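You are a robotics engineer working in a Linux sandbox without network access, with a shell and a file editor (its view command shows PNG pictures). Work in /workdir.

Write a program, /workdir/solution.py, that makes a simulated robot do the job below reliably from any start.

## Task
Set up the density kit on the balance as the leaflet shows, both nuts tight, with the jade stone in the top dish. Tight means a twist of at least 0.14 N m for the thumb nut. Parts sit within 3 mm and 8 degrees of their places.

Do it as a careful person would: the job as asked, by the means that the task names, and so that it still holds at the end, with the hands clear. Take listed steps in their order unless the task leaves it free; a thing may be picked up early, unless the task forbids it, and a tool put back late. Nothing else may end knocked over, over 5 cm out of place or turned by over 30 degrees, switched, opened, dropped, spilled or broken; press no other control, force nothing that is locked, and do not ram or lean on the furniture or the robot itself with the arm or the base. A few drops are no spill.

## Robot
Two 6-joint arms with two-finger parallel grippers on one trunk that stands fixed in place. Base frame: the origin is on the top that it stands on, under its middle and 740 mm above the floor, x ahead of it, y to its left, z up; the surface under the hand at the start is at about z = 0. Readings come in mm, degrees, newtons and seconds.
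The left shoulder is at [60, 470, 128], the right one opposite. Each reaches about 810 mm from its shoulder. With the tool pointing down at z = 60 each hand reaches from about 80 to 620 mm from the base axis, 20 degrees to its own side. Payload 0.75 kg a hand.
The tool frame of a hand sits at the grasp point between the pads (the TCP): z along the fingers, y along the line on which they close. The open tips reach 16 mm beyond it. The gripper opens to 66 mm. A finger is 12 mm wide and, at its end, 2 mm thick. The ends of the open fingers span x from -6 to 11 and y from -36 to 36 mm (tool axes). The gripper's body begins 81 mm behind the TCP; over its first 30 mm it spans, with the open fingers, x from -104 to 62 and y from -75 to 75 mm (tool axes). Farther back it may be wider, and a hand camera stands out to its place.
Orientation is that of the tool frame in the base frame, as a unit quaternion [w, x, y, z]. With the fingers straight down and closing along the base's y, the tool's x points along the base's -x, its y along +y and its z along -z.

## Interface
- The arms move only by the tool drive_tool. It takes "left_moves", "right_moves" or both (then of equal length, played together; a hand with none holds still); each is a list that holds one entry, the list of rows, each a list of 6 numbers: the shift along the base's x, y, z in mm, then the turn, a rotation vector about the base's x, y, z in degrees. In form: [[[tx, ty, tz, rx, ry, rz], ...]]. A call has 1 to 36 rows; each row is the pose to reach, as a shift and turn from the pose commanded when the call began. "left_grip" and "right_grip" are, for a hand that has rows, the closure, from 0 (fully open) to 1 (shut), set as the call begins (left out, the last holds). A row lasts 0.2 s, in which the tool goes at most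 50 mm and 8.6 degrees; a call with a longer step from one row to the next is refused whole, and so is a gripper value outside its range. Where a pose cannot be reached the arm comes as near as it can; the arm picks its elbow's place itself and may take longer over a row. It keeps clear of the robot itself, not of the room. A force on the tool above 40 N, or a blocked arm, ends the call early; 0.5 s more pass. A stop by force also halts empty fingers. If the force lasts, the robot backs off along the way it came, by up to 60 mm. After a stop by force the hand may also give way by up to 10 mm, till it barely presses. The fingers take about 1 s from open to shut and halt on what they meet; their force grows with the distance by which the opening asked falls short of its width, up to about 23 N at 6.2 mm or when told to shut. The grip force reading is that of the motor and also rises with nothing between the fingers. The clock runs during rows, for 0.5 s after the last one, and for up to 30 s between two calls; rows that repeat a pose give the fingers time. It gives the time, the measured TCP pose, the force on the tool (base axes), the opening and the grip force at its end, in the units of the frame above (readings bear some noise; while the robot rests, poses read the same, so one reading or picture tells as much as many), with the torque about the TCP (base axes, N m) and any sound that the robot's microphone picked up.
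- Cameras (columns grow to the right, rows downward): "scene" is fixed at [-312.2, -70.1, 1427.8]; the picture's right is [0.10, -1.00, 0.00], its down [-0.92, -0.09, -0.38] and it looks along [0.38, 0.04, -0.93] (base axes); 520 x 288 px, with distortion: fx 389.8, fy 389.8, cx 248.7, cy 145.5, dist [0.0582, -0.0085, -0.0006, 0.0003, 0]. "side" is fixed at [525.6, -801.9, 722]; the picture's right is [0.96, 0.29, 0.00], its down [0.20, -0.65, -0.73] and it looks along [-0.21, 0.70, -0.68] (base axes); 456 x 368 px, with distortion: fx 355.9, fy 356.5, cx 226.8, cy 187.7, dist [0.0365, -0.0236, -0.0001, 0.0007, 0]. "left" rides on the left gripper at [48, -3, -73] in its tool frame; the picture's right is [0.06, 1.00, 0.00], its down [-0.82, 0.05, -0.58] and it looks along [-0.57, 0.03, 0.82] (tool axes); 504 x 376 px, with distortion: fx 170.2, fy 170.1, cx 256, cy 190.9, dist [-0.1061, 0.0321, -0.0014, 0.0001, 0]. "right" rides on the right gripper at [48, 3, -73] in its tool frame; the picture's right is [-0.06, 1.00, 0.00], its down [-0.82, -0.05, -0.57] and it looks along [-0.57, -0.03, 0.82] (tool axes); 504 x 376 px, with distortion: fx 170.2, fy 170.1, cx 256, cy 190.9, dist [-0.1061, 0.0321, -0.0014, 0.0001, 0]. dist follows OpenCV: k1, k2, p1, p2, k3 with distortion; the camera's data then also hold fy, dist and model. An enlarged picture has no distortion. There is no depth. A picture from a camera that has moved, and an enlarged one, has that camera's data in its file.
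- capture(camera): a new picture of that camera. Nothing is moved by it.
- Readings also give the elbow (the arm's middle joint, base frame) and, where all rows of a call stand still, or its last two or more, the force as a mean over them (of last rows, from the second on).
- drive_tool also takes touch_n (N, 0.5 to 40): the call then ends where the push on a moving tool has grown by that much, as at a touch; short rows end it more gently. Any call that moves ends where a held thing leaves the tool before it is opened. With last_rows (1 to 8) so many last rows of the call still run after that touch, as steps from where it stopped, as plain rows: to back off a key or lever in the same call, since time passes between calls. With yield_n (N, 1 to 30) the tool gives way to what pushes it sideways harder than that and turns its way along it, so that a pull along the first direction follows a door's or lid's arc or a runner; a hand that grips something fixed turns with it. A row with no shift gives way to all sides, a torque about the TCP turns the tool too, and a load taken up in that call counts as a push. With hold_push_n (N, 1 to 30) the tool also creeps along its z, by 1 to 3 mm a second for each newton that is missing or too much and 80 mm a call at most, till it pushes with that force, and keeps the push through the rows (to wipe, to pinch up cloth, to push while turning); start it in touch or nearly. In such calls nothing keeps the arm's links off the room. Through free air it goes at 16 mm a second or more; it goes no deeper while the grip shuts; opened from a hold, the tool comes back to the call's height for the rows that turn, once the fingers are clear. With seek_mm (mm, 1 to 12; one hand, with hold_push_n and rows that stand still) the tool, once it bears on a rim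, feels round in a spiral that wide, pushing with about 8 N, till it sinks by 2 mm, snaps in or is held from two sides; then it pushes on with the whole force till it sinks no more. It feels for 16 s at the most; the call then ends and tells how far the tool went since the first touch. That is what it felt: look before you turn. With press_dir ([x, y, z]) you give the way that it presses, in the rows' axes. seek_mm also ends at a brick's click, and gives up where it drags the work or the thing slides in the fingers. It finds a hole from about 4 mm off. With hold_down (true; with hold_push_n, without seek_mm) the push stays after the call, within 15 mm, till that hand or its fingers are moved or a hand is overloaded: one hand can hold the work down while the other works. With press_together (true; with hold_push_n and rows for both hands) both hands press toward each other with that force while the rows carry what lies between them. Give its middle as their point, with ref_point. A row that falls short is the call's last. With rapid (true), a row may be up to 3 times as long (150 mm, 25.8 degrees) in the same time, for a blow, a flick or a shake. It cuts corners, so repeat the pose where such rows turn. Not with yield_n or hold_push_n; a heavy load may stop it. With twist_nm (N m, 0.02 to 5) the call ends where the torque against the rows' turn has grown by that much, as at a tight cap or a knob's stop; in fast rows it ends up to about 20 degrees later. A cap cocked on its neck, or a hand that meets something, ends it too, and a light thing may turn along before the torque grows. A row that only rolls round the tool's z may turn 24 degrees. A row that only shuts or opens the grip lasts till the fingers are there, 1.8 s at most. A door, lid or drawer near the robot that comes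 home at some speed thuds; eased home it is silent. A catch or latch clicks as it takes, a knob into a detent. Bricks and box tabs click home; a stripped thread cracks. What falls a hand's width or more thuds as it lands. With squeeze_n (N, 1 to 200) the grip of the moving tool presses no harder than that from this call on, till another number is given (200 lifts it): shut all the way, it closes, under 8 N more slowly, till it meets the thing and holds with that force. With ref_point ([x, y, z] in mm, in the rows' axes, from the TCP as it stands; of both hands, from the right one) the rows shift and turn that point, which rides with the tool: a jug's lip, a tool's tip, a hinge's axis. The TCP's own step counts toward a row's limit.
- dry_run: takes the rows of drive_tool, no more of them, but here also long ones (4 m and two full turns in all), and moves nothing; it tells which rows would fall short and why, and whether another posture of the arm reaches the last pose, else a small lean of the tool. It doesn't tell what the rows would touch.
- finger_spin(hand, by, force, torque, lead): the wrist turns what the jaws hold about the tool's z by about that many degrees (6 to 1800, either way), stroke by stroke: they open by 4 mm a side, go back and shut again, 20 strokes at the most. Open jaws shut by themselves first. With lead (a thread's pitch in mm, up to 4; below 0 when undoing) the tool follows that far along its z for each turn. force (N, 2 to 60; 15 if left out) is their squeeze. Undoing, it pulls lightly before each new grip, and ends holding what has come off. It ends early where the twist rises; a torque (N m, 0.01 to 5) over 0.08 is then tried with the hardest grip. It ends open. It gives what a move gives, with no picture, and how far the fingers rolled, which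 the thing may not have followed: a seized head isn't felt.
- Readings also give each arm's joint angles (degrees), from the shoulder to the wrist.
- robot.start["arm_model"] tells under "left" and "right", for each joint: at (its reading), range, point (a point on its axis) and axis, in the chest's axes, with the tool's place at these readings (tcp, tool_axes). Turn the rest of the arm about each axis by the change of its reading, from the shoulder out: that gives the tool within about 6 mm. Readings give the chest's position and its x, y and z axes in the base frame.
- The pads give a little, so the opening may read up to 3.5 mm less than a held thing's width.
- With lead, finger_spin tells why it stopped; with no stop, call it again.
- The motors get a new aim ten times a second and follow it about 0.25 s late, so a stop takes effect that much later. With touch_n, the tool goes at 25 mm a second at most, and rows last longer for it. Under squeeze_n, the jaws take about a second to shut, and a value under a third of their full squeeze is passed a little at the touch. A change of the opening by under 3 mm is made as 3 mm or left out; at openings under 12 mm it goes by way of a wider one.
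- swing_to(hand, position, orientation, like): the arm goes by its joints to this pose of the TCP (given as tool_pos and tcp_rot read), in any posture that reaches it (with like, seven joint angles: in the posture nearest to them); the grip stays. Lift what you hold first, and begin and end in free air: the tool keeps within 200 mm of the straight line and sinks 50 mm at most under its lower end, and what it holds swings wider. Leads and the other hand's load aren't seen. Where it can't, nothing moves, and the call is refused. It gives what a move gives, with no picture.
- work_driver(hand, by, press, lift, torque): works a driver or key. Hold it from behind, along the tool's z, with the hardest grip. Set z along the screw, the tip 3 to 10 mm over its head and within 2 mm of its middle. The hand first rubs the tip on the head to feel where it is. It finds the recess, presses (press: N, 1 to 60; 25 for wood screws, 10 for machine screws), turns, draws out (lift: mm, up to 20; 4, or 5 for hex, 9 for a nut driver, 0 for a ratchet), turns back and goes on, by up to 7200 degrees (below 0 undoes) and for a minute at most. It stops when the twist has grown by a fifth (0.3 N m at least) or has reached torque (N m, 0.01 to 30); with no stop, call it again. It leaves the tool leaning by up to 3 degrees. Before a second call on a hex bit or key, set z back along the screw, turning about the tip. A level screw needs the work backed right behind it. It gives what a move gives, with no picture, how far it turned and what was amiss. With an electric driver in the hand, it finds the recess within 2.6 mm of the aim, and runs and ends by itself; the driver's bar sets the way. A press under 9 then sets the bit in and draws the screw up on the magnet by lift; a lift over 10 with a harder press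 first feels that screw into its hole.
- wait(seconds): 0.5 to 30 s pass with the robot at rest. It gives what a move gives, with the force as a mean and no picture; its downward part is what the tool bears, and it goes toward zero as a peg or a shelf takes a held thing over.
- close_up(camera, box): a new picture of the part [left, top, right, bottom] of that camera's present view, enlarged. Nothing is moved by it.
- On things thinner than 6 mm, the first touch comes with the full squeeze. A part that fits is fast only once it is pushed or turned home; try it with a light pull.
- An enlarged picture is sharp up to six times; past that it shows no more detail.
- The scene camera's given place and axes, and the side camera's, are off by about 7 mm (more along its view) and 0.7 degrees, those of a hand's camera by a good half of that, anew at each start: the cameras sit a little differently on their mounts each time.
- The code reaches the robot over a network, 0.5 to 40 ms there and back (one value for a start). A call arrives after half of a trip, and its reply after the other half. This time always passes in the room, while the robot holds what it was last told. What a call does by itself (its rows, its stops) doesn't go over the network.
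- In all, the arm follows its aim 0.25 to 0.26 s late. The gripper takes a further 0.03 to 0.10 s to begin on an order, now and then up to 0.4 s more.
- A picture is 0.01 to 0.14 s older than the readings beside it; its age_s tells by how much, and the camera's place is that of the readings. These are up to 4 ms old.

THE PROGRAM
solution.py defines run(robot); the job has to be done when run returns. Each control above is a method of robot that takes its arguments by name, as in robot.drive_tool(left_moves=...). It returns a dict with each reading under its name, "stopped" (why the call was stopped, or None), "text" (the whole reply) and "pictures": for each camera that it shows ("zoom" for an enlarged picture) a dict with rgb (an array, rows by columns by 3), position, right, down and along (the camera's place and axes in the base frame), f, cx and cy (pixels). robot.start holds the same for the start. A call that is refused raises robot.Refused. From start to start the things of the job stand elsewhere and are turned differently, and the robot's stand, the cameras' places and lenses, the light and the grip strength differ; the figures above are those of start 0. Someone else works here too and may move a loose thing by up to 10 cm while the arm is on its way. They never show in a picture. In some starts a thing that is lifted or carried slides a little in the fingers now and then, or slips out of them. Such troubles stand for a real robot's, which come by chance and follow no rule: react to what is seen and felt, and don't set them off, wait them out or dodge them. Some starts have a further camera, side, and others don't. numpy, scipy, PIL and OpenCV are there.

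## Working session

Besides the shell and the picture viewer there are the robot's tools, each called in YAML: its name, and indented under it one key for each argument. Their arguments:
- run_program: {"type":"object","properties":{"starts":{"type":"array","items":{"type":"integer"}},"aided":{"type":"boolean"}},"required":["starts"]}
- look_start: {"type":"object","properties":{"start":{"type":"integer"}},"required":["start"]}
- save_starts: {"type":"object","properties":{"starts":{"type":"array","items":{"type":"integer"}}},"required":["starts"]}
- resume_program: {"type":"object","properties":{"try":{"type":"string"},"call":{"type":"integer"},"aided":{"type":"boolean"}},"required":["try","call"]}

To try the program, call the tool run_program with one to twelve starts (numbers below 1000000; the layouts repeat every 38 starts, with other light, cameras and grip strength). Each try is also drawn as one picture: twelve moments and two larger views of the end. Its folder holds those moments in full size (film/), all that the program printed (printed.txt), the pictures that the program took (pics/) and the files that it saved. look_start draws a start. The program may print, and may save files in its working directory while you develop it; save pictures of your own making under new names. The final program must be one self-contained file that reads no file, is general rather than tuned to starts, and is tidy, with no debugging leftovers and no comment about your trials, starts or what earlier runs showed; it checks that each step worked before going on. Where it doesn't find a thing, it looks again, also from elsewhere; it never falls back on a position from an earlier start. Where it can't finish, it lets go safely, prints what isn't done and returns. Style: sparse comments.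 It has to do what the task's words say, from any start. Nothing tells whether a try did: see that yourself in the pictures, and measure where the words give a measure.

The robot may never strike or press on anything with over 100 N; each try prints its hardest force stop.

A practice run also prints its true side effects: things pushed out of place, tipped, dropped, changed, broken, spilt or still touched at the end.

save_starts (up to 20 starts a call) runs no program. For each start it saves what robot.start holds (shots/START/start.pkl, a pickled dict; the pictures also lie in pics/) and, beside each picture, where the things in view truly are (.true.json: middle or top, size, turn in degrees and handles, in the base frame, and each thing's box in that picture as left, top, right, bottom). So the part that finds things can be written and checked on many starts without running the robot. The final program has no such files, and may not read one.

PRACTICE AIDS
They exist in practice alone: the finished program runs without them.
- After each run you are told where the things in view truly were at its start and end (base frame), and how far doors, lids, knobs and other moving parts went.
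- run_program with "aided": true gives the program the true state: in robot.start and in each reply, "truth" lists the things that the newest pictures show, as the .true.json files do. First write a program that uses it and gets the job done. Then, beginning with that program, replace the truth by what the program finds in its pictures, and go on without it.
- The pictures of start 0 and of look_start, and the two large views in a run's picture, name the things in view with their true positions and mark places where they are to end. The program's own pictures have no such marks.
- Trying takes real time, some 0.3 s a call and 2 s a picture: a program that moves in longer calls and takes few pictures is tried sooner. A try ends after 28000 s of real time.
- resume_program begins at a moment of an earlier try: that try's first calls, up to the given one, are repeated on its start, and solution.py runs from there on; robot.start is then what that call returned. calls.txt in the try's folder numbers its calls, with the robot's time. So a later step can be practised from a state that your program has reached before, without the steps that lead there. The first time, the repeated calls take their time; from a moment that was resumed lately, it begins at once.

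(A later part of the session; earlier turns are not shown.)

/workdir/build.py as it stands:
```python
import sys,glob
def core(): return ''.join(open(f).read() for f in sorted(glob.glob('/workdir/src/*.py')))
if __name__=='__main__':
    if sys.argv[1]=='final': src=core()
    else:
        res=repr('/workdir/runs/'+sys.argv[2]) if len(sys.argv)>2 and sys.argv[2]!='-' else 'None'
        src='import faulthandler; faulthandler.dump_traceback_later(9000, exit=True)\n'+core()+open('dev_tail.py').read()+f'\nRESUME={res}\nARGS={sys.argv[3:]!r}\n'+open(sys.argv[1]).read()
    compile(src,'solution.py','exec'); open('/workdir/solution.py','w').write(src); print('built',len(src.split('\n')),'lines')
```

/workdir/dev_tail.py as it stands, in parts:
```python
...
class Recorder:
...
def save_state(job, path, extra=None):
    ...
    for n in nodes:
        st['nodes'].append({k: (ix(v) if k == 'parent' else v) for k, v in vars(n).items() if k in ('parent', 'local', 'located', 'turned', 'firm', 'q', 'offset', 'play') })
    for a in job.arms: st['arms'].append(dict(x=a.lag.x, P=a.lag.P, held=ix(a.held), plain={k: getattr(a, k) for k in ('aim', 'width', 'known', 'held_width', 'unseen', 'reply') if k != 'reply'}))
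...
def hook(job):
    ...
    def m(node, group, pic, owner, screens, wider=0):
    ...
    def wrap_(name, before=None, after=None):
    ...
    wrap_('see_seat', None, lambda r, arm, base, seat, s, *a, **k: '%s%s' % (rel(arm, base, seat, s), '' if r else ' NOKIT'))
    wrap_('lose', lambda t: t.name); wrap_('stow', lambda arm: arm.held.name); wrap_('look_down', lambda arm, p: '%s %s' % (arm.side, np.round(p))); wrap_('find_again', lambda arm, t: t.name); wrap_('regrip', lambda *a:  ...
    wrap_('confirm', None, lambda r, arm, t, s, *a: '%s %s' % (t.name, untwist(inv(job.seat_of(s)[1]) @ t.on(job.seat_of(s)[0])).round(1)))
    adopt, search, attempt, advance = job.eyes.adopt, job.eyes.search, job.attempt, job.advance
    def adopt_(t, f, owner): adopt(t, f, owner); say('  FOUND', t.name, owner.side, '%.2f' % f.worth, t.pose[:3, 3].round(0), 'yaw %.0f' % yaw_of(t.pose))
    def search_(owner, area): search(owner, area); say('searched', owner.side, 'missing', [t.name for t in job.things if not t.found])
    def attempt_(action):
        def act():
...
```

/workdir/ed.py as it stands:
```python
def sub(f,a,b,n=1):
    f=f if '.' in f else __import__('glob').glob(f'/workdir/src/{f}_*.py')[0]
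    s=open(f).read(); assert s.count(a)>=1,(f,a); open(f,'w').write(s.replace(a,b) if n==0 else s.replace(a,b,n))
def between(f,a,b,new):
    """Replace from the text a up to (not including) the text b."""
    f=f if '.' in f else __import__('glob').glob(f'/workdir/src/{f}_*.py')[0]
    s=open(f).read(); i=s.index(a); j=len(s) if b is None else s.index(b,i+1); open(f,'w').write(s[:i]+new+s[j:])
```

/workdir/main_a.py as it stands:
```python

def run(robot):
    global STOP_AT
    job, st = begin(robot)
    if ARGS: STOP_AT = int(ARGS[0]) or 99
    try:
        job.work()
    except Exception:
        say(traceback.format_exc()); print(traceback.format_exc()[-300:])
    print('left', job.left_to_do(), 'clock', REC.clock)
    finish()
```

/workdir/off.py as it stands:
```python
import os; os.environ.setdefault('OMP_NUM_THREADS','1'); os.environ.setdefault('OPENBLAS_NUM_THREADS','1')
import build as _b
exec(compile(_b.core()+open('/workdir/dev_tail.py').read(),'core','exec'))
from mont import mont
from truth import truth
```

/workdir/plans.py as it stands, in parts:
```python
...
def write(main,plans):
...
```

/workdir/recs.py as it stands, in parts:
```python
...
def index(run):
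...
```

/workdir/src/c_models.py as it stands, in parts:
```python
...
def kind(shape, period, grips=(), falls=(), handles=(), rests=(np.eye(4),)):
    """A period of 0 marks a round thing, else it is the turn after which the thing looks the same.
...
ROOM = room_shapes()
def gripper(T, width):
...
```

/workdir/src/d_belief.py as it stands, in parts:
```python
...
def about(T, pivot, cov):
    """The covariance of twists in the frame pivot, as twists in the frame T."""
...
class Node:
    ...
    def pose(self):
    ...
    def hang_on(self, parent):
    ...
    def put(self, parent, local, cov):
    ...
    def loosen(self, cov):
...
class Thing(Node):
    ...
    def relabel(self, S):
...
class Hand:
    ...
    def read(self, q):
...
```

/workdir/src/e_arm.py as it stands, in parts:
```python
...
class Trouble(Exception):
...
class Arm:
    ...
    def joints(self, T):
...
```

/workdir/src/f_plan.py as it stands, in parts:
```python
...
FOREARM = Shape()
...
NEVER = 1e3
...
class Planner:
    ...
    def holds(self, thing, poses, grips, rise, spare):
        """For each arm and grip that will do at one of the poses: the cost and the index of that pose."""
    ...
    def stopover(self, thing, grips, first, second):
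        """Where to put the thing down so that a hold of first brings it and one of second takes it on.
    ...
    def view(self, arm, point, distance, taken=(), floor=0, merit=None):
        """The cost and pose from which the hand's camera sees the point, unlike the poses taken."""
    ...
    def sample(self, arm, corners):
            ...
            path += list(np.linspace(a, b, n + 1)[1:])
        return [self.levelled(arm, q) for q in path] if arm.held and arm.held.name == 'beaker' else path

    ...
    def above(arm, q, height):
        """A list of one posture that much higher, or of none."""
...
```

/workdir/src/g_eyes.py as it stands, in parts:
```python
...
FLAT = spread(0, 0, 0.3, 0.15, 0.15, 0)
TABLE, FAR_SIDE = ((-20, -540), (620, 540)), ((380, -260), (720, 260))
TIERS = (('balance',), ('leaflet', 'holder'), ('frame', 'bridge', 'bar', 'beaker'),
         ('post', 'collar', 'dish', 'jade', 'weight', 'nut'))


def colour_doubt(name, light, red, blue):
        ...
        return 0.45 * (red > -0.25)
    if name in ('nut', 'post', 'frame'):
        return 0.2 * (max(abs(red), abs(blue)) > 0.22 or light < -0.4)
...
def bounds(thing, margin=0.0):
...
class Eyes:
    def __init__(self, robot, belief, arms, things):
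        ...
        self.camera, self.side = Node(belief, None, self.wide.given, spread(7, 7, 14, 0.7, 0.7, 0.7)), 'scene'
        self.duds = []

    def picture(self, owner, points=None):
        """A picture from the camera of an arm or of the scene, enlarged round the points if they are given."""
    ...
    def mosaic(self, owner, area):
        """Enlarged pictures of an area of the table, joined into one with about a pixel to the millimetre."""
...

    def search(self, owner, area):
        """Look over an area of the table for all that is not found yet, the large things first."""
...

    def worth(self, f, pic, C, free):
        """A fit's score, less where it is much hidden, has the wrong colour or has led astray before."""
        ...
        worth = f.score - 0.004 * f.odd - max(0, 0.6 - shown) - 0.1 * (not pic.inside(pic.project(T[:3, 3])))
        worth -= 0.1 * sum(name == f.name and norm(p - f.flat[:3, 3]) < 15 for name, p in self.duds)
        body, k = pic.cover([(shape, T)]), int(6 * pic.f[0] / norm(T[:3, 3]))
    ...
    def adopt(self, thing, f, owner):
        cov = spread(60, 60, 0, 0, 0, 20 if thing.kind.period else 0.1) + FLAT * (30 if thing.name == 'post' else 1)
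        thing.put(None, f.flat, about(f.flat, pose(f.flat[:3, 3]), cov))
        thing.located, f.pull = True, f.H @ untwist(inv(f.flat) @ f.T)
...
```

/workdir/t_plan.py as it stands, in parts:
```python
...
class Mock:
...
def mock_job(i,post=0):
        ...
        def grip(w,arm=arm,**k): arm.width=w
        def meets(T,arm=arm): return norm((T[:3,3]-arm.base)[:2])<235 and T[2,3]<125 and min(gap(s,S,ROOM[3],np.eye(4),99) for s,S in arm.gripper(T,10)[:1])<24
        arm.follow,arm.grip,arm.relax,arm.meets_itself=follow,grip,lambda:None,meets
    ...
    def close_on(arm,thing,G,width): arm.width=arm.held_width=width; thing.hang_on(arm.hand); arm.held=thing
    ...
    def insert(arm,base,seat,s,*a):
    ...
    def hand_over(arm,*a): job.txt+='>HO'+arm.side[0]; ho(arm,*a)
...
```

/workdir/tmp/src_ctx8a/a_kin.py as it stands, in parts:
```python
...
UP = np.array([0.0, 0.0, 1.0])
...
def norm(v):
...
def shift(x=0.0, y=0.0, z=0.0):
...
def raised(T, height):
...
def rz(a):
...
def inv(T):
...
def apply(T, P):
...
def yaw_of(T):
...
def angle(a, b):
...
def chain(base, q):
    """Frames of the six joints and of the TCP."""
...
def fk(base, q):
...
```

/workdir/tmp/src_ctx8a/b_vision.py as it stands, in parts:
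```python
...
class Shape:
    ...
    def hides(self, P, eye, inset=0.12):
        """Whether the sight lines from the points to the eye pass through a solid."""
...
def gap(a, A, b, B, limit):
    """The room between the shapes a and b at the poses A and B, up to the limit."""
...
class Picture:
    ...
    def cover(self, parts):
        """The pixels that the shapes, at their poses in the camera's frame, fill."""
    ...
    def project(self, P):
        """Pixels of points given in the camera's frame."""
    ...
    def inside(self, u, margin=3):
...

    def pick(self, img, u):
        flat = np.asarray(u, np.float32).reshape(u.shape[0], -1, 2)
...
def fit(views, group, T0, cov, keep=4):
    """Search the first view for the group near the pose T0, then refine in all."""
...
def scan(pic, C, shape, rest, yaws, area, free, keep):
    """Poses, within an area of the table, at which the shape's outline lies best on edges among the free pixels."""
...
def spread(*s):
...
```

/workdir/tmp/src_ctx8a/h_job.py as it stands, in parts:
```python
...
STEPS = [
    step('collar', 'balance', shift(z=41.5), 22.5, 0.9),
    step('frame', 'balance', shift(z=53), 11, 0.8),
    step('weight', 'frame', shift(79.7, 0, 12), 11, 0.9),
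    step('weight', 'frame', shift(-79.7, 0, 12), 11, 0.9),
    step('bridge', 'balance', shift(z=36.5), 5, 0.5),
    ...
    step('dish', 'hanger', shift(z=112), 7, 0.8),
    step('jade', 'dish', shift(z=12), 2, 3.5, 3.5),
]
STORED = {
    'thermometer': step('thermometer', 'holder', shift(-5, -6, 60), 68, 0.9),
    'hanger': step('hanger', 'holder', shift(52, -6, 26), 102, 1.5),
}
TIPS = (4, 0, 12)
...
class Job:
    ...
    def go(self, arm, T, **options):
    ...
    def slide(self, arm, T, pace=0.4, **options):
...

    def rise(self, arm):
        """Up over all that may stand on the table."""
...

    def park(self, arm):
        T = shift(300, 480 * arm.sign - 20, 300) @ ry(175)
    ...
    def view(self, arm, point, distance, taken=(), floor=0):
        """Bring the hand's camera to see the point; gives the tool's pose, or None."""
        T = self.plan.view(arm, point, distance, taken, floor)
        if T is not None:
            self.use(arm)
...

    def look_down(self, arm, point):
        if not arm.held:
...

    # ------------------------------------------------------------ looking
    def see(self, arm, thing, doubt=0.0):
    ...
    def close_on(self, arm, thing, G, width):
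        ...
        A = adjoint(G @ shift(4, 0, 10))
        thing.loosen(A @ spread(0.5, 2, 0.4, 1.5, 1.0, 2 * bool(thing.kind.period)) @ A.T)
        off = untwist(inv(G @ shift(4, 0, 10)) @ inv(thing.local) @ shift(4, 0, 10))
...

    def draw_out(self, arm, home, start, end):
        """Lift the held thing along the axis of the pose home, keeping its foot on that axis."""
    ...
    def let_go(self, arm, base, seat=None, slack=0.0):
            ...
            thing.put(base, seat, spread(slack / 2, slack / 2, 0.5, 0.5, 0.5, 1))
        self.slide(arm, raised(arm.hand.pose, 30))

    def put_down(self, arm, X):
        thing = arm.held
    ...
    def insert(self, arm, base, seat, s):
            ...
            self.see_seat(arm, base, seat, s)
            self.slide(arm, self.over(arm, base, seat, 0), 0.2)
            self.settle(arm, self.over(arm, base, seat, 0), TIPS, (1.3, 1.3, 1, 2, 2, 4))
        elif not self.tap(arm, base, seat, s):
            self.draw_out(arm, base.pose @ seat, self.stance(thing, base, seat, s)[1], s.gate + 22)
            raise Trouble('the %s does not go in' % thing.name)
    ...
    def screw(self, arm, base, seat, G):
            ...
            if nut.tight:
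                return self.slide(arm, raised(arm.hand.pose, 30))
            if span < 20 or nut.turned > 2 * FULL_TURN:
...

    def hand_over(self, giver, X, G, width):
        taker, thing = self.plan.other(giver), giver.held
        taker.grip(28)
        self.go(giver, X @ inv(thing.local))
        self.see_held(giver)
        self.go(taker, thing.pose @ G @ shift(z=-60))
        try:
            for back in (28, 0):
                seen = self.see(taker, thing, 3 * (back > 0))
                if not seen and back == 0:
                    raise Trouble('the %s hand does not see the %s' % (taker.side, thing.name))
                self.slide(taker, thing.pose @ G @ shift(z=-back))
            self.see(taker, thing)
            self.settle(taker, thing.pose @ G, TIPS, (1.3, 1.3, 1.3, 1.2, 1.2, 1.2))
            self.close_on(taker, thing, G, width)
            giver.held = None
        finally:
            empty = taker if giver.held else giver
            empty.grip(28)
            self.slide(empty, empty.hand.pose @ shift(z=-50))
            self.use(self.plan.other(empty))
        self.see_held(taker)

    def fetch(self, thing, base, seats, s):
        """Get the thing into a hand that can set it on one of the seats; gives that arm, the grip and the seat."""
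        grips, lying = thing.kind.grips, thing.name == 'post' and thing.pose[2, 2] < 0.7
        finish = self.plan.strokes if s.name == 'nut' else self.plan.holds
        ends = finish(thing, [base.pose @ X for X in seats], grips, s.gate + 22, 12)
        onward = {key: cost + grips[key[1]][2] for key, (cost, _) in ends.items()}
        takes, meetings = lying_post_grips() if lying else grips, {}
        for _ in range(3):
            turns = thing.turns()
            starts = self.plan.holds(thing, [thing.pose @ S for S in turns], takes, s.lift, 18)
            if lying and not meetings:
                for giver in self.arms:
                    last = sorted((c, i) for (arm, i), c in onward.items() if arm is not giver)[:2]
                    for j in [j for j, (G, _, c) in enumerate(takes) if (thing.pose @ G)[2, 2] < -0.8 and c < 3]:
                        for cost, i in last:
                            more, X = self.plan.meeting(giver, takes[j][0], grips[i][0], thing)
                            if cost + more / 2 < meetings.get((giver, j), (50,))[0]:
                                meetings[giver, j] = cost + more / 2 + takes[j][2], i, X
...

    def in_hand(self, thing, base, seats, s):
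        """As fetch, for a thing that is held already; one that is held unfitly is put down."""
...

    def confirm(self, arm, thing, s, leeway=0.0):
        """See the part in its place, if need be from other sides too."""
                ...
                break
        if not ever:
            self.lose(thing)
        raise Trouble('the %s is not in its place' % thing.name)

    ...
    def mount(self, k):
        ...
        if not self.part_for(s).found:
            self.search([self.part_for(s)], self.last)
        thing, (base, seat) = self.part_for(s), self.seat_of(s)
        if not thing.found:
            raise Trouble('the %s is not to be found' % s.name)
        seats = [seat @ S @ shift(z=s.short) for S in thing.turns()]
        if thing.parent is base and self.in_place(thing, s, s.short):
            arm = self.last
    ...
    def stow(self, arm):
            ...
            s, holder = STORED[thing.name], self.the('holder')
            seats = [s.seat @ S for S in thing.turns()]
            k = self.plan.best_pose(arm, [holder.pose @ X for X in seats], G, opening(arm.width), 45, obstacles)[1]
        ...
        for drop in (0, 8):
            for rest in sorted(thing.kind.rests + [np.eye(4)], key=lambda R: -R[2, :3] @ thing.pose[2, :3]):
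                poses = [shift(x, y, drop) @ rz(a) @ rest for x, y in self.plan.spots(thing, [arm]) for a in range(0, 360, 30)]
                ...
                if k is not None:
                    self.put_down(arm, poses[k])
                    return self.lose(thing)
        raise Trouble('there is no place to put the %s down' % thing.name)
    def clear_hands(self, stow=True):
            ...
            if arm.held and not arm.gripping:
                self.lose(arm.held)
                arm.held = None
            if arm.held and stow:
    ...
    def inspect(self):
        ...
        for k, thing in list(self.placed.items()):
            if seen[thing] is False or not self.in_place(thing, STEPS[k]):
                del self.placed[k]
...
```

```bash
cd /workdir && cat > tmp/e2.py <<'E'
import sys; sys.path.insert(0,'/workdir')
from ed import *
sub('g',"""         ('post', 'collar', 'dish', 'jade', 'weight', 'nut'))
""","""         ('hanger', 'thermometer', 'post', 'collar', 'dish', 'jade', 'weight', 'nut'))
PLACES = np.mgrid[30:571:30, -510:511:30, 5:6].reshape(3, -1).T
""")
sub('g',"""    if name in ('nut', 'post', 'frame'):""","""    if name in ('nut', 'post', 'frame', 'hanger'):""")
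sub('g',"""        self.duds = []
""","""        self.duds, self.unseen = [], np.ones(len(PLACES))
""")
between('g','    def search(self, owner, area)','    def worth(','''    def hidden(self, points, eye, more=()):
        """Which of the points the large things keep from the eye."""
        out = np.zeros(len(points), bool)
        large = [(t.shape, t.pose) for t in self.things if t.found and t.middle[2] > 15]
        for shape, T in large + [(s, np.eye(4)) for s in ROOM[2:]] + list(more):
            out |= shape.hides(apply(inv(T), points), apply(inv(T), eye), -8)
        return out

    def sees(self, arm, T, points):
        """Which of the points the hand's camera has in plain view from the tool's pose T."""
        C = T @ arm.camera.local
        P = apply(inv(C), points)
        near = (P[:, 2] > 40) & (np.linalg.norm(P, axis=1) < 520) & arm.wide.inside(arm.wide.project(P), 45)
        return near & ~self.hidden(points, C[:3, 3], gripper(T, 66)[1:])

    def expect(self, near):
        """Begin a search anew, with the odds on the places near the point if one is given."""
        self.unseen = 1.0 - self.hidden(PLACES, np.array([300, 0, 9000]))
        if near is not None:
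            self.unseen *= 1 + 60 * np.exp(-((PLACES - near)[:, :2] ** 2).sum(1) / 80 ** 2)

    def likeliest(self):
        """The part of the table that is most worth a look, and the odds of the places round it."""
        apart = np.linalg.norm(PLACES[:, None] - PLACES, axis=2)
        k = (np.exp(-(apart / 110) ** 2) @ self.unseen).argmax()
        odds = self.unseen * (apart[k] < 190)
        self.unseen[apart[k] < 100] *= 0.6
        return PLACES[k], odds

    def search(self, owner, area, close=None):
        """Look over an area of the table for all that is not found yet, the large things first.

        A picture close, if given, is an enlarged one of a small area."""
        pic, B = close or self.mosaic(owner, area), inv(owner.camera.pose)
        for tier in TIERS:
            lost = {t.name: t for t in sorted(self.things, key=lambda t: t.fell) if t.name in tier and not t.located}
            screens = self.screens(owner) + [(ROOM[3], np.eye(4))]
            screens += [(FOREARM, chain(arm.base, arm.q)[2]) for arm in self.arms if arm is not owner]
            filled = pic.cover([(s, B @ T) for s, T in screens])
            free = 1 - cv2.dilate(filled, np.ones((5, 5), np.uint8))
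            finds = [f for thing in lost.values() for f in self.spot(thing, pic, owner, area, screens, free)]
            for f in sorted(finds, key=lambda f: -f.worth):
                thing = next((t for t in self.things if t.name == f.name and not t.located), None)
                others = [(t.shape, t.pose) for t in self.things if t.found] + [(s, np.eye(4)) for s in ROOM[2:]]
                if thing and f.worth > 0.47:
                    flat = raised(f.flat, 1)
                    if all(gap(thing.shape, flat, s, T, 1) > -3 and norm((T - flat)[:3, 3]) > 15 for s, T in others):
                        self.adopt(thing, f, owner)
        within = ((PLACES[:, :2] > area[0]) & (PLACES[:, :2] < area[1])).all(1)
        if owner in self.arms:
            self.unseen[within & self.sees(owner, owner.hand.pose, PLACES)] *= 0.04
        else:
            self.unseen[within & ~self.hidden(PLACES, owner.camera.pose[:3, 3], screens[-8:])] *= 0.2

    def spot(self, thing, pic, owner, area, screens, free):
        """Fits of that kind of thing on the table, each with its worth."""
        K, C = thing.kind, owner.camera.pose
        doubt = np.sqrt(np.diag(self.belief.doubt(owner.camera)))
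        depth, lean = np.clip(2 * doubt[:3].max(), 4, 12), np.clip(doubt[3:].max(), 0.8, 4)
        for rest in K.rests + K.falls * thing.fell:
            period = K.period if abs(rest[2, 2]) > 0.99 else 360
            within, yaws = (FAR_SIDE, (-120, -60)) if thing.name == 'leaflet' else (area, (0, period))
            poses, step, turn_step = scan(pic, C, K.shape, rest, yaws, within, free, 5 if period else 8)
            cov = spread(step / 2 + 3, step / 2 + 3, depth, lean, lean, turn_step / 1.5 if period else 0.01)
            for T in poses:
                f = fit([(pic, C, screens)], [(K.shape, np.eye(4))], T, about(T, pose(T[:3, 3]), cov), 2)
                if f and f.count > 11:
                    upright = f.T @ inv(rest)
                    f.name, f.period, f.flat = thing.name, period, shift(*upright[:2, 3]) @ rz(yaw_of(upright)) @ rest
                    f.worth = self.worth(f, pic, C, free)
                    yield f

''')
sub('g',"worth -= 0.1 * sum(name == f.name","worth -= 0.12 * sum(name == f.name")
sub('g',"""        cov = spread(60, 60, 0, 0, 0, 20 if thing.kind.period else 0.1) + FLAT * (30 if thing.name == 'post' else 1)
""","""        cov = spread(60, 60, 0, 0, 0, 20 if f.period else 0.1) + FLAT * (100 if thing.fell else 30 if thing.name == 'post' else 1)
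""")
# ---- job
between('h','    def rise(self','    def park(self','''    def back_off(self, arm, height):
        """Straight up, as far as the arm reaches."""
        for T in (raised(arm.hand.pose, share * height) for share in (1, 0.7, 0.45, 0.2)):
            if arm.joints(T) is not None:
                return self.slide(arm, T)

    def rise(self):
        """Both hands up over all that may stand on the table."""
        for arm in self.arms:
            for q in self.plan.above(arm, arm.q, 210 - arm.hand.pose[2, 3]) if arm.hand.pose[2, 3] < 190 else ():
                self.go(arm, fk(arm.base, q), rest=0)

''')
sub('h',"T = self.plan.view(arm, point, distance, taken, floor)\n","T = self.plan.view(arm, point, distance, taken, floor)[1]\n")
between('h','    def look_down(self','    # ------------------------------------------------------------ looking','''    def look_at(self, point, distance, points, odds, floor=0):
        """Bring the empty hand that sees most of the points, by their odds, before the point; gives that arm or None."""
        best = NEVER, None, None
        for arm in [a for a in self.arms if not a.held]:
            cost, T = self.plan.view(arm, point, distance, (), floor,
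                                     lambda T: 10 * odds @ self.eyes.sees(arm, T, points) / odds.sum())
            best = min(best, (cost + (arm is not self.last), T, arm), key=lambda b: b[0])
        _, T, arm = best
        if arm:
            self.use(arm)
            arm.grip(66)
            self.go(arm, T)
        return arm

    def look_closely(self, thing):
        points = (bounds(thing) + thing.middle) / 2
        return self.look_at(thing.middle, 130 + np.ptp(points, axis=0).max(), points, np.ones(len(points)))

    def examine(self, thing):
        """Tell from near by how a fallen thing lies."""
        arm, middle, points = self.look_closely(thing), thing.middle, bounds(thing, 22)
        if arm:
            dud = thing.name, thing.pose[:3, 3]
            self.lose(thing)
            self.eyes.search(arm, (middle[:2] - 20, middle[:2] + 20), self.eyes.picture(arm, points))
            self.eyes.duds += [dud] * (not thing.found)

    def search(self, wanted, near=None):
        """Look for the things until they are found: round the point near first, then all over the table."""
        self.eyes.expect(near)
        for k in range(13):
            if all(t.found for t in wanted):
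                break
            self.rise()
            if k in (0 if near is None else 2, 8):
                for arm in self.arms:
                    self.park(arm)
                self.eyes.search(self.eyes, TABLE)
            else:
                point, odds = self.eyes.likeliest()
                arm = self.look_at(point, 340, PLACES, odds, 190)
                if arm:
                    self.eyes.search(arm, (point[:2] - 190, point[:2] + 190))
            for thing in wanted:
                if thing.found and thing.fell:
                    self.examine(thing)

    def seek(self, thing, s):
        """Find a part: in a seat over which it was lost, or on the table."""
        last = thing.pose
        for home in [h for h in (s, STORED.get(s.name)) if h and thing.fell]:
            base, seat = self.seat_of(home)
            if base.found and norm((base.pose @ seat - last)[:2, 3]) < 25:
                thing.put(base, seat @ shift(z=home.short * (s.name == 'nut')), spread(1, 1, 1.5, 1, 1, 0.1))
                thing.located = True
                arm = self.look_closely(thing)
                if arm and self.see(arm, thing, 2):
                    return
                thing.put(None, last, np.eye(6))
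                self.lose(thing)
        root = thing.root if thing.located else thing
        self.search([root], root.middle if root.pose[:2, 3].any() else None)

    def lose(self, thing, fell=False):
        thing.hang_on(None)
        thing.located, thing.fell, thing.turned, thing.firm = False, thing.fell or fell, 0.0, 0

''')
sub('h',"""        thing.loosen(A @ spread(0.5, 2, 0.4, 1.5, 1.0, 2 * bool(thing.kind.period)) @ A.T)""",
"""        thing.loosen(A @ spread(0.5, 2, 0.4, 1.5, 1.0, 2 * (thing.kind.period > 0 or G[2, 2] > -0.5)) @ A.T)""")
between('h','    def pick(self','    def draw_out','''    def pick(self, arm, thing, G, width, lift, spare=18):
        self.use(arm)
        arm.grip(min(66, width + spare))
        self.go(arm, raised(thing.pose @ G, 45))
        self.still_there(arm, thing, 7)
        arm.misses.append(thing.pose @ G)
        for height in (24, 7):
            if norm((thing.pose @ G - arm.hand.pose)[:2, 3]) > 20:
                raise Trouble('the %s has been moved' % thing.name)
            self.slide(arm, raised(thing.pose @ G, height))
            self.still_there(arm, thing, 0, True)
            if height > 10:
                self.settle(arm, raised(thing.pose @ G, height), TIPS, (3.5, 3.5, 6, 2, 2, 2))
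        self.slide(arm, thing.pose @ G, 0.2)
        self.settle(arm, thing.pose @ G, TIPS, (1.5, 1.5, 1.1, 1.5, 1.5, 1.5))
        if norm((thing.pose @ G - arm.hand.pose)[:3, 3]) > 4.5:
            raise Trouble('the %s hand does not get at the %s' % (arm.side, thing.name))
        home = thing.pose
        self.close_on(arm, thing, G, width)
        arm.misses.pop()
        self.draw_out(arm, home, 0, lift)

''')
sub('h',"""        self.slide(arm, raised(arm.hand.pose, 30))

    def put_down""","""        self.back_off(arm, 30)

    def put_down""")
sub('h',"return self.slide(arm, raised(arm.hand.pose, 30))","return self.back_off(arm, 30)")
sub('h',"""            self.slide(arm, self.over(arm, base, seat, 0), 0.2)
            self.settle(arm, self.over(arm, base, seat, 0), TIPS, (1.3, 1.3, 1, 2, 2, 4))
        elif not self.tap(arm, base, seat, s):
""","""            self.slide(arm, self.over(arm, base, seat, 3), 0.2)
            self.settle(arm, self.over(arm, base, seat, 3), TIPS, (1, 1, 1, 2, 2, 4))
            self.slide(arm, self.over(arm, base, seat, -1.5), 0.2, free=False)
        elif not self.tap(arm, base, seat, s):
            arm.misses.append(self.over(arm, base, seat, 0))
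""")
sub('h',"step('jade', 'dish', shift(z=12), 2, 3.5, 3.5)","step('jade', 'dish', shift(z=12), 5, 3.5)")
sub('h',"thing.put(base, seat @ shift(z=home.short * (s.name == 'nut')),","thing.put(base, seat @ shift(z=home.short),")
between('h','    def hand_over(self','    def in_hand(self','''    def hand_over(self, giver, X, G, width):
        taker, thing = self.plan.other(giver), giver.held
        taker.grip(min(66, width + 14))
        self.go(giver, X @ inv(thing.local))
        self.see_held(giver)
        self.go(taker, thing.pose @ G @ shift(z=-60))
        try:
            for back in (28, 14, 0):
                seen = self.see(taker, thing, 3 * (back > 20))
                if not seen and back < 20:
                    raise Trouble('the %s hand does not see the %s' % (taker.side, thing.name))
                self.slide(taker, thing.pose @ G @ shift(z=-back))
            self.see(taker, thing)
            self.settle(taker, thing.pose @ G, TIPS, (1.3, 1.3, 1.3, 1.2, 1.2, 1.2))
            self.close_on(taker, thing, G, width)
            giver.held = None
        finally:
            empty = taker if giver.held else giver
            empty.grip(min(66, (width if giver.held else giver.width) + 15))
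            self.slide(empty, empty.hand.pose @ shift(z=-50))
            self.use(self.plan.other(empty))
        self.see_held(taker)

    def fetch(self, thing, base, seats, s):
        """Get the thing into a hand that can set it on one of the seats; gives that arm, the grip and the seat."""
        grips, upright = thing.kind.grips, thing.pose[2, 2] > 0.8
        finish = self.plan.strokes if s.name == 'nut' else self.plan.holds
        ends = finish(thing, [base.pose @ X for X in seats], grips, s.gate + 22, 12)
        onward = {key: cost + grips[key[1]][2] for key, (cost, _) in ends.items()}
        takes, lift = (grips, s.lift) if upright else (self.plan.takes(thing), 45)
        if not upright:
            meetings = self.plan.meetings(thing, takes, onward)
            onward = {key: m[0] for key, m in meetings.items()}
        for spare in (18, 18, 8, 8):
            turns = thing.turns()
            starts = self.plan.holds(thing, [thing.pose @ S for S in turns], takes, lift, spare)
            cost, key = min(((starts[k][0] + onward[k], k) for k in starts if k in onward), default=(NEVER, None),
                            key=lambda c: c[0])
            spot = None
            if cost > min(onward.values(), default=0) + 4 and thing.parent is None:
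                first = {k: c + takes[k[1]][2] / 2 for k, (c, _) in starts.items()}
                other, via, X = self.plan.stopover(thing, takes, first, onward)
                if other + 2 < cost:
                    key, spot = via, X
            if key is None:
                continue
            (arm, i), (G, width, _) = key, takes[key[1]]
            thing.relabel(turns[starts[key][1]])
            self.pick(arm, thing, G, width, lift, spare)
            if spot is not None:
                self.put_down(arm, spot)
                continue
            if not upright:
                _, i, spin, X = meetings[key]
                thing.relabel(spin)
                self.hand_over(arm, X @ spin, *grips[i][:2])
                arm = self.plan.other(arm)
            return arm, grips[i][0], seats[ends[arm, i][1]]
        if thing.parent is None:
            self.eyes.duds.append((thing.name, thing.pose[:3, 3]))
            self.lose(thing)
        raise Trouble('no grip brings the %s to its place' % thing.name)

''')
sub('h',"""        if not ever:
            self.lose(thing)
""","""        if not ever and not self.covered(thing):
            self.lose(thing, True)
""")
sub('h',"""    def confirm(self""","""    def covered(self, thing):
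        """Whether a later part sits on the thing, which then cannot have gone."""
        return any(t.parent is thing or thing.name == 'collar' != t.name for t in self.placed.values())

    def confirm(self""")
sub('h',"""            self.search([self.part_for(s)], self.last)
        thing, (base, seat) = self.part_for(s), self.seat_of(s)
        if not thing.found:
            raise Trouble('the %s is not to be found' % s.name)
        seats = [seat @ S @ shift(z=s.short) for S in thing.turns()]
""","""            self.seek(self.part_for(s), s)
        thing, (base, seat) = self.part_for(s), self.seat_of(s)
        if not thing.found:
            thing.fell = True
            raise Trouble('the %s is not to be found' % s.name)
        seats = [seat @ S @ shift(z=s.short) for S in thing.kind.turns]
""")
sub('h',"seats = [s.seat @ S for S in thing.turns()]","seats = [s.seat @ S for S in thing.kind.turns]")
sub('h',"for rest in sorted(thing.kind.rests + [np.eye(4)], key","for rest in sorted(thing.kind.rests + thing.kind.falls + [np.eye(4)], key")
sub('h',"""                    self.put_down(arm, poses[k])
                    return self.lose(thing)""","""                    self.put_down(arm, poses[k])
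                    return self.lose(thing, True)""")
sub('h',"""                self.lose(arm.held)
                arm.held = None""","""                self.lose(arm.held, True)
                arm.held = None""")
sub('h',"if seen[thing] is False or not self.in_place(thing, STEPS[k]):","if seen[thing] is False and not self.covered(thing) or not self.in_place(thing, STEPS[k]):")
sub('f',"if arm.held and arm.held.name == 'beaker' else path","if arm.held and arm.held.name == 'beaker' and arm.held.pose[2, 2] > 0.9 else path")
sub('dev_tail.py',"wrap_('lose', lambda t: t.name)","wrap_('lose', lambda t, *a: t.name)")
sub('dev_tail.py',"wrap_('look_down', lambda arm, p: '%s %s' % (arm.side, np.round(p)))","wrap_('look_at', None, lambda r, p, d, *a: '%s %s d%.0f' % (r and r.side, np.round(p), d)); wrap_('examine', lambda t: t.name)")
sub('dev_tail.py',"def search_(owner, area): search(owner, area);","def search_(owner, area, *a): search(owner, area, *a);")
sub('dev_tail.py',"t.pose[:3, 3].round(0), 'yaw %.0f' % yaw_of(t.pose))","t.middle.round(0), 'yaw %.0f lean %.0f' % (yaw_of(t.pose), angle(t.pose[:3, 2], UP)))")
sub('dev_tail.py',"'located', 'turned',","'located', 'fell', 'turned',")
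E
python3 tmp/e2.py && python3 build.py main_a.py - 0 && sed -i 's/for s,S in arm.gripper(T,10)\[:1\]/for s,S in gripper(T,10)[:1]/' t_plan.py && (timeout 550 python3 t_plan.py 0 1 2 3 4 5 6 7 8 9 > tmp/p1.txt 2>&1 & timeout 550 python3 t_plan.py 10 11 12 13 14 15 16 17 18 19 > tmp/p2.txt 2>&1; wait); cut -c1-330 tmp/p1.txt tmp/p2.txt
```

```text
0 25s  coll>r40(0.5) fram>l30(0.3) weig>l40(0.3) weig>r40(0.6) brid>r20(0.1)[9s] beak>r0(0.0) post>HOr>l40(0.8) ther>r20(0.0) bar>l30(0.1) nut>r12(0.4)span160 nut>r0(0.3)span290 hang>r30(0.0) dish>r10(0.0) jade>r30(0.0)
1 39s  coll>r10(0.0) fram>l10(0.1) weig>PUT>l40(0.5)[8s] weig>r40(0.6) brid>l10(0.1) beak>l0(0.1)[7s] post>HOr>l-10(0.4) ther>r20(0.0) bar>l10(0.0) nut>r12(0.4)span165 nut>r-10(0.3)span290 hang>r30(0.0) dish>r40(0.0) jade>l20(0.0)
2 49s  coll>r10(0.0) fram>l20(0.4) weig>r50(0.9)[6s] weig>r40(0.5)[10s] brid>l20(0.6) beak>r5(0.0) post>PUT>HOr>l40(0.9)[9s] ther>r20(0.0) bar>r30(0.1) nut>r18(0.6)span150 nut>r-0(0.4)span295 hang>r30(0.0) dish>r-20(0.2) jade>l30(0.1)
3 42s  coll>r10(0.0) fram>l30(0.0) weig>r40(0.5)[7s] weig>r-35(0.3)[10s] brid>l20(0.0) beak>PUT>r0(0.0) post>HOl>r20(0.0) ther>r20(0.0) bar>PUT>r20(0.1) nut>r0(0.4)span295 nut>r18(0.2)span145 hang>r30(0.0) dish>r20(0.0) jade>r20(0.0)
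4 47s  coll>r0(0.0) fram>l20(0.0) weig>l40(0.4) weig>l50(0.6)[6s] brid>l10(0.0)[6s] beak>PUT>r0(0.1) post>PUT>HOl>r20(0.1) ther>r20(0.0) bar>PUT>r20(0.1) nut>r0(0.4)span290 nut>r37(0.3)span135[8s] hang>r30(0.0) dish>r20(0.0) jade>l30(0.1)
5 50s  coll>r-10(0.0) fram>l20(0.0) weig>r50(0.6) weig>r40(0.5)[7s] brid>l10(0.0)[9s] beak>l5(0.7)[6s] post>PUT>HOl>r20(0.1)[9s] ther>r20(0.0) bar>PUT>r30(0.1) nut>r12(0.5)span160 nut>r0(0.3)span290 hang>r30(0.1) dish>r30(0.0) jade>r10(0.0)
6 33s  coll>r20(0.0) fram>l10(0.1) weig>l40(0.5)[9s] weig>r40(0.5) brid>l10(0.1)[6s] beak>l5(0.1) post!!!no grip brings the post to its place ther>r20(0.0) bar>l20(0.0) nut!!!no grip brings the nut to its place nut>r-10(0.3)span290 hang>r30(0.0) dish>r20(0.0) jade>l20(0.0)
7 40s  coll>r10(0.0) fram>l30(0.2) weig>PUT>l40(0.4)[9s] weig>r-35(1.7) brid>l20(0.2)[7s] beak>PUT>r-0(0.0) post>PUT>HOr>l30(0.2) ther>r20(0.0) bar>l40(0.4) nut>r24(0.3)span125 nut>r-0(0.3)span290 hang>r30(0.0) dish>r40(0.0) jade>l40(0.1)
8 48s  coll>r10(0.0) fram>l40(0.1) weig>r40(0.5) weig>r50(0.7)[12s] brid>l30(0.0)[7s] beak>PUT>r0(0.0) post>PUT>HOr>l30(0.1) ther>r20(0.0) bar>PUT>r20(0.0) nut>r-10(0.2)span285[6s] nut>r18(0.2)span145 hang>r30(0.0) dish>r40(0.0) jade>l40(0.8)
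9 35s  coll>l20(0.0) fram>l10(0.0) weig>l40(0.5)[8s] weig>r40(0.3) brid>l10(0.0) beak>l0(0.2)[7s] post>HOr>l10(0.0) ther>r40(0.0) bar>l10(0.0) nut>l0(0.4)span290 nut>r30(0.6)span115 hang>r50(0.1) dish>r40(0.0) jade>l20(0.0)
10 40s  coll>l20(0.0) fram>l20(0.0) weig>r40(0.6)[6s] weig>r40(0.6)[7s] brid>l10(0.0)[8s] beak>PUT>r0(0.0) post>PUT>HOr>l20(0.0) ther>r20(0.0) bar>PUT>r20(0.1) nut>r-10(0.0)span200 nut>r18(0.3)span270 hang>r20(0.0) dish>r20(0.0) jade>l30(0.0)
11 27s  coll>r10(0.0) fram>l10(0.0) weig>r40(0.4)[7s] weig!!!no grip brings the weight to its place brid>l10(0.0) beak>l0(0.2) post>HOr>l20(0.0) ther>r40(0.2) bar>l20(0.4) nut>l30(0.4)span175 nut>r37(0.6)span105 hang>r40(0.1) dish>l40(0.0) jade>l20(0.0)
12 31s  coll>l20(0.0) fram>l20(0.1) weig>l40(0.4)[8s] weig>r40(0.5) brid>l10(0.1) beak>l10(0.4) post>HOr>l30(0.2) ther>r20(0.0) bar>l20(0.1) nut>l24(0.2)span145 nut>r0(0.5)span290 hang>r30(0.0) dish>r20(0.0) jade>l30(0.0)
13 35s  coll>r10(0.0) fram>l30(0.2) weig>PUT>l40(0.4)[9s] weig>r40(0.5) brid>r10(0.0)[7s] beak>PUT>r0(0.0) post>HOr>l40(0.4) ther>r20(0.0) bar>l30(0.1) nut>r30(0.3)span135 nut>r6(0.2)span275 hang>r30(0.0) dish>r20(0.0) jade>r40(0.0)
14 39s  coll>r10(0.0) fram>l20(0.1) weig>l40(0.4) weig>r40(0.6) brid>l20(0.1) beak>l10(0.8)[7s] post>HOr>l30(0.3) ther>r20(0.0) bar>l20(0.2) nut>r24(0.4)span160 nut>r18(0.2)span265 hang>r30(0.0) dish>r20(0.0) jade>l30(0.0)
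15 45s  coll>r10(0.0) fram>l30(0.6) weig>l40(0.3)[12s] weig>r40(0.4)[7s] brid>r10(0.0)[7s] beak>PUT>r5(0.7)[8s] post>HOr>l40(0.5) ther>r30(0.0) bar>l40(0.4) nut>r37(0.9)span105 nut>r12(0.4)span155 hang>r40(0.0) dish>r30(0.0) jade>r40(0.0)
16 44s  coll>r10(0.0) fram>l40(0.1) weig>r-35(0.2) weig>r-35(0.1)[7s] brid>r10(0.0)[8s] beak>r5(0.0)[6s] post>HOr>l30(0.1) ther>r20(0.0) bar>PUT>r20(0.1) nut>r0(0.4)span295 nut>r-10(0.2)span285[6s] hang>r20(0.0) dish>r30(0.0) jade>r20(0.0)
17 51s  coll>r20(0.0) fram>l10(0.0) weig>l40(0.5)[7s] weig>r40(0.5)[8s] brid>l10(0.0)[6s] beak>l5(0.0)[8s] post>HOl>r30(0.2) ther>r20(0.0) bar>l10(0.0) nut>l24(0.3)span235 nut>r0(0.5)span290 hang>r30(0.0) dish>l20(0.0)[6s] jade>l10(0.0)
18 38s  coll>r10(0.0) fram>l30(0.6) weig>r50(0.6) weig>r-35(0.4)[10s] brid!!!the left arm finds no clear way beak>PUT>r0(0.0)[6s] post>HOl>r10(0.0) ther>r20(0.0) bar>l30(0.1) nut>r-10(0.3)span295 nut>r0(0.3)span285 hang>r20(0.0) dish>r-20(0.1) jade>r30(0.2)
19 42s  coll>r10(0.0) fram>l30(0.7) weig>PUT>l40(0.3)[10s] weig>r40(0.6) brid>r10(0.0)[11s] beak>PUT>r-0(0.0) post>PUT>HOl>r10(0.0) ther>r20(0.0) bar>l40(0.1) nut>r12(0.5)span155 nut>r6(0.3)span290 hang>r30(0.0) dish>r10(0.0) jade>l40(0.0)  File "/workdir/tmp/e2.py", line 282
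    sub('h',"""    def confirm(self""","""    def covered(self, thing):
                                       ^^^^^^^^^^^^^^^^^^^^^^^^^^^^^^^^
SyntaxError: invalid syntax. Perhaps you forgot a comma?
```

```bash
cd /workdir && rm tmp/p1.txt tmp/p2.txt && python3 - <<'E'
s=open('tmp/e2.py').read()
a='''sub('h',"""    def confirm(self""","""    def covered(self, thing):'''
i=s.index(a); j=s.index('''    def confirm(self""")''',i+20)
s=s[:i]+"sub('h','    def confirm(self','''    def covered(self, thing):"+s[i+len(a):j]+"    def confirm(self''')"+s[j+len('''    def confirm(self""")'''):]
open('tmp/e2.py','w').write(s)
E
python3 tmp/e2.py && python3 build.py main_a.py - 0 && sed -i 's/for s,S in arm.gripper(T,10)\[:1\]/for s,S in gripper(T,10)[:1]/' t_plan.py && (timeout 560 python3 t_plan.py 0 1 2 3 4 5 6 7 8 9 > tmp/p1.txt 2>&1 & timeout 560 python3 t_plan.py 10 11 12 13 14 15 16 17 18 19 > tmp/p2.txt 2>&1; wait); cut -c1-300 tmp/p1.txt tmp/p2.txt
```

```text
built 2636 lines
0 23s  col>r40(0.5) fra>l30(0.3) wei>l40(0.3) wei>r40(0.6) bri>r20(0.1) bea>r0(0.0) pos>HOr>l40(0.8) the>r20(0.0) bar>l30(0.1) nut>r12(0.4)span160 nut>r0(0.3)span290 han>r30(0.0) dis>r10(0.0) jad>r30(0.0)
1 29s  col>r10(0.0) fra>l10(0.1) wei>PUT>l40(0.5) wei>r40(0.6) bri>l10(0.1) bea>l5(0.0) pos>HOr>l0(0.8) the>r20(0.0) bar>l10(0.1) nut>r12(0.4)span165 nut>r37(0.4)span220 han>r30(0.0) dis>r40(0.0) jad>l20(0.0)
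2 31s  col>r10(0.0) fra>l20(0.4) wei>r50(0.9) wei>r40(0.5) bri>l20(0.6) bea>r5(0.0) pos>PUT>HOl>r20(0.1) the>r20(0.0) bar>r30(0.1) nut>r18(0.6)span150 nut>r0(0.4)span295 han>r30(0.0) dis>r-35(0.3) jad>l30(0.1)
3 35s  col>r10(0.0) fra>l30(0.0) wei>r40(0.5) wei>r40(0.4) bri>l20(0.0) bea>PUT>r0(0.0) pos>HOl>r20(0.0) the>r20(0.0) bar>PUT>r20(0.1) nut>r0(0.4)span295 nut>r18(0.2)span145 han>r30(0.0) dis>r20(0.0) jad>r20(0.0)
4 31s  col>r-10(0.1) fra>l20(0.0) wei>l40(0.4) wei>l50(0.6) bri>l10(0.0) bea>PUT>r0(0.1) pos>PUT>HOl>r20(0.1) the>r20(0.0) bar>PUT>r20(0.1) nut>r0(0.4)span290 nut>r37(0.3)span135 han>r30(0.0) dis>r20(0.0) jad>l30(0.1)
5 33s  col>r-10(0.0) fra>l20(0.0) wei>r50(0.6) wei>r40(0.5) bri>l10(0.0) bea>l5(0.7) pos>PUT>HOl>r20(0.1) the>r20(0.0) bar>PUT>r30(0.1) nut>r12(0.5)span160 nut>r0(0.3)span290 han>r30(0.1) dis>r30(0.0) jad>r20(0.0)
6 29s  col>r20(0.0) fra>l10(0.1) wei>l40(0.5) wei>r40(0.5) bri>l10(0.1) bea>l5(0.1) pos>HOr>l-10(0.7) the>r20(0.0) bar>l20(0.0) nut>r37(0.5)span135 nut>r-10(0.3)span290 han>r30(0.0) dis>r20(0.0) jad>l20(0.1)
7 31s  col>r10(0.0) fra>l30(0.2) wei>PUT>l40(0.4) wei>r-35(1.7) bri>l20(0.2) bea>PUT>r-0(0.0) pos>HOr>l30(0.2) the>r20(0.0) bar>l40(0.4) nut>r24(0.3)span125 nut>r-0(0.3)span290 han>r30(0.0) dis>r40(0.0) jad>l40(0.1)
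8 34s  col>r10(0.0) fra>l40(0.1) wei>r40(0.5) wei>r50(0.7) bri>l30(0.0) bea>PUT>r0(0.0) pos>PUT>HOr>l30(0.1) the>r20(0.0) bar>PUT>r20(0.0) nut>r-10(0.2)span285 nut>r18(0.2)span145 han>r30(0.0) dis>r40(0.0) jad>l40(0.8)
9 25s  col>l20(0.0) fra>l10(0.0) wei>l40(0.5) wei>r40(0.3) bri>l10(0.0) bea>l0(0.2) pos>HOr>l10(0.0) the>r40(0.1) bar>l10(0.0) nut>l0(0.4)span290 nut>r30(0.6)span115 han>r50(0.1) dis>r40(0.0) jad>l20(0.0)
10 33s  col>l20(0.0) fra>l20(0.0) wei>r40(0.6) wei>l50(0.6) bri>l10(0.0) bea>PUT>r0(0.0) pos>PUT>HOr>l20(0.0) the>r20(0.0) bar>PUT>r20(0.1) nut>r-10(0.0)span200 nut>r18(0.3)span270 han>r20(0.0) dis>r20(0.0) jad>l30(0.0)
11 24s  col>r10(0.0) fra>l10(0.0) wei>r40(0.4) wei>PUT>l40(0.7) bri>l10(0.0) bea>l0(0.2) pos>HOr>l20(0.0) the>r40(0.2) bar>l20(0.4) nut>l30(0.4)span175 nut>r37(0.6)span105 han>r40(0.1) dis>l40(0.0) jad>l20(0.0)
12 24s  col>l20(0.0) fra>l20(0.1) wei>l40(0.4) wei>r40(0.5) bri>l10(0.1) bea>l10(0.4) pos>HOr>l30(0.2) the>r30(0.1) bar>l30(0.1) nut>l24(0.2)span145 nut>r0(0.5)span290 han>r30(0.0) dis>r20(0.0) jad>l30(0.0)
13 31s  col>r10(0.0) fra>l30(0.2) wei>PUT>l40(0.4) wei>r40(0.5) bri>r10(0.0) bea>PUT>r0(0.0) pos>HOr>l40(0.4) the>r20(0.0) bar>l30(0.1) nut>r30(0.4)span135 nut>r6(0.2)span275 han>r30(0.0) dis>r20(0.0) jad>r40(0.0)
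14 33s  col>r10(0.0) fra>l20(0.1) wei>l40(0.4) wei>r40(0.6) bri>l20(0.1) bea>l10(0.8) pos>HOr>l30(0.3) the>r20(0.0) bar>l20(0.2) nut>r24(0.4)span160 nut>r18(0.2)span265 han>r30(0.0) dis>r20(0.0) jad>l30(0.0)
15 27s  col>r10(0.0) fra>l30(0.6) wei>l40(0.3) wei>r40(0.4) bri>r10(0.0) bea>PUT>r5(0.7) pos>HOr>l40(0.5) the>r30(0.0) bar>l40(0.4) nut>r37(0.9)span105 nut>r12(0.4)span155 han>r40(0.0) dis>r30(0.0) jad>r40(0.0)
16 36s  col>r10(0.0) fra>l40(0.1) wei>r-35(0.2) wei>r-35(0.1) bri>r10(0.0) bea>r5(0.0) pos>HOr>l30(0.1) the>r20(0.0) bar>PUT>r20(0.1) nut>r0(0.4)span295 nut>r-10(0.2)span285 han>r20(0.0) dis>r40(0.0) jad>r20(0.0)
17 30s  col>r20(0.0) fra>l10(0.0) wei>l40(0.5) wei>r40(0.5) bri>l10(0.0) bea>PUT>l0(0.0) pos>HOl>r20(0.1) the>r20(0.0) bar>l10(0.0) nut>l24(0.3)span235 nut>r0(0.5)span290 han>r30(0.0) dis>l20(0.0) jad>l20(0.0)
18 30s  col>r10(0.0) fra>l30(0.6) wei>r50(0.6) wei>r-35(0.4) bri>l30(1.3) bea>PUT>r0(0.0) pos>HOl>r20(0.1) the>r20(0.0) bar>l30(0.1) nut>r-10(0.3)span295 nut>r0(0.3)span285 han>r20(0.0) dis>r-35(0.2) jad>r30(0.3)
19 37s  col>r10(0.0) fra>l30(0.7) wei>PUT>l40(0.3) wei>r40(0.6) bri>r10(0.0) bea>PUT>r-0(0.0) pos>HOl>r20(0.1) the>r20(0.0) bar>l40(0.1) nut>r12(0.4)span155 nut>r6(0.3)span290 han>r30(0.0) dis>r20(0.0) jad>l40(0.0)
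```

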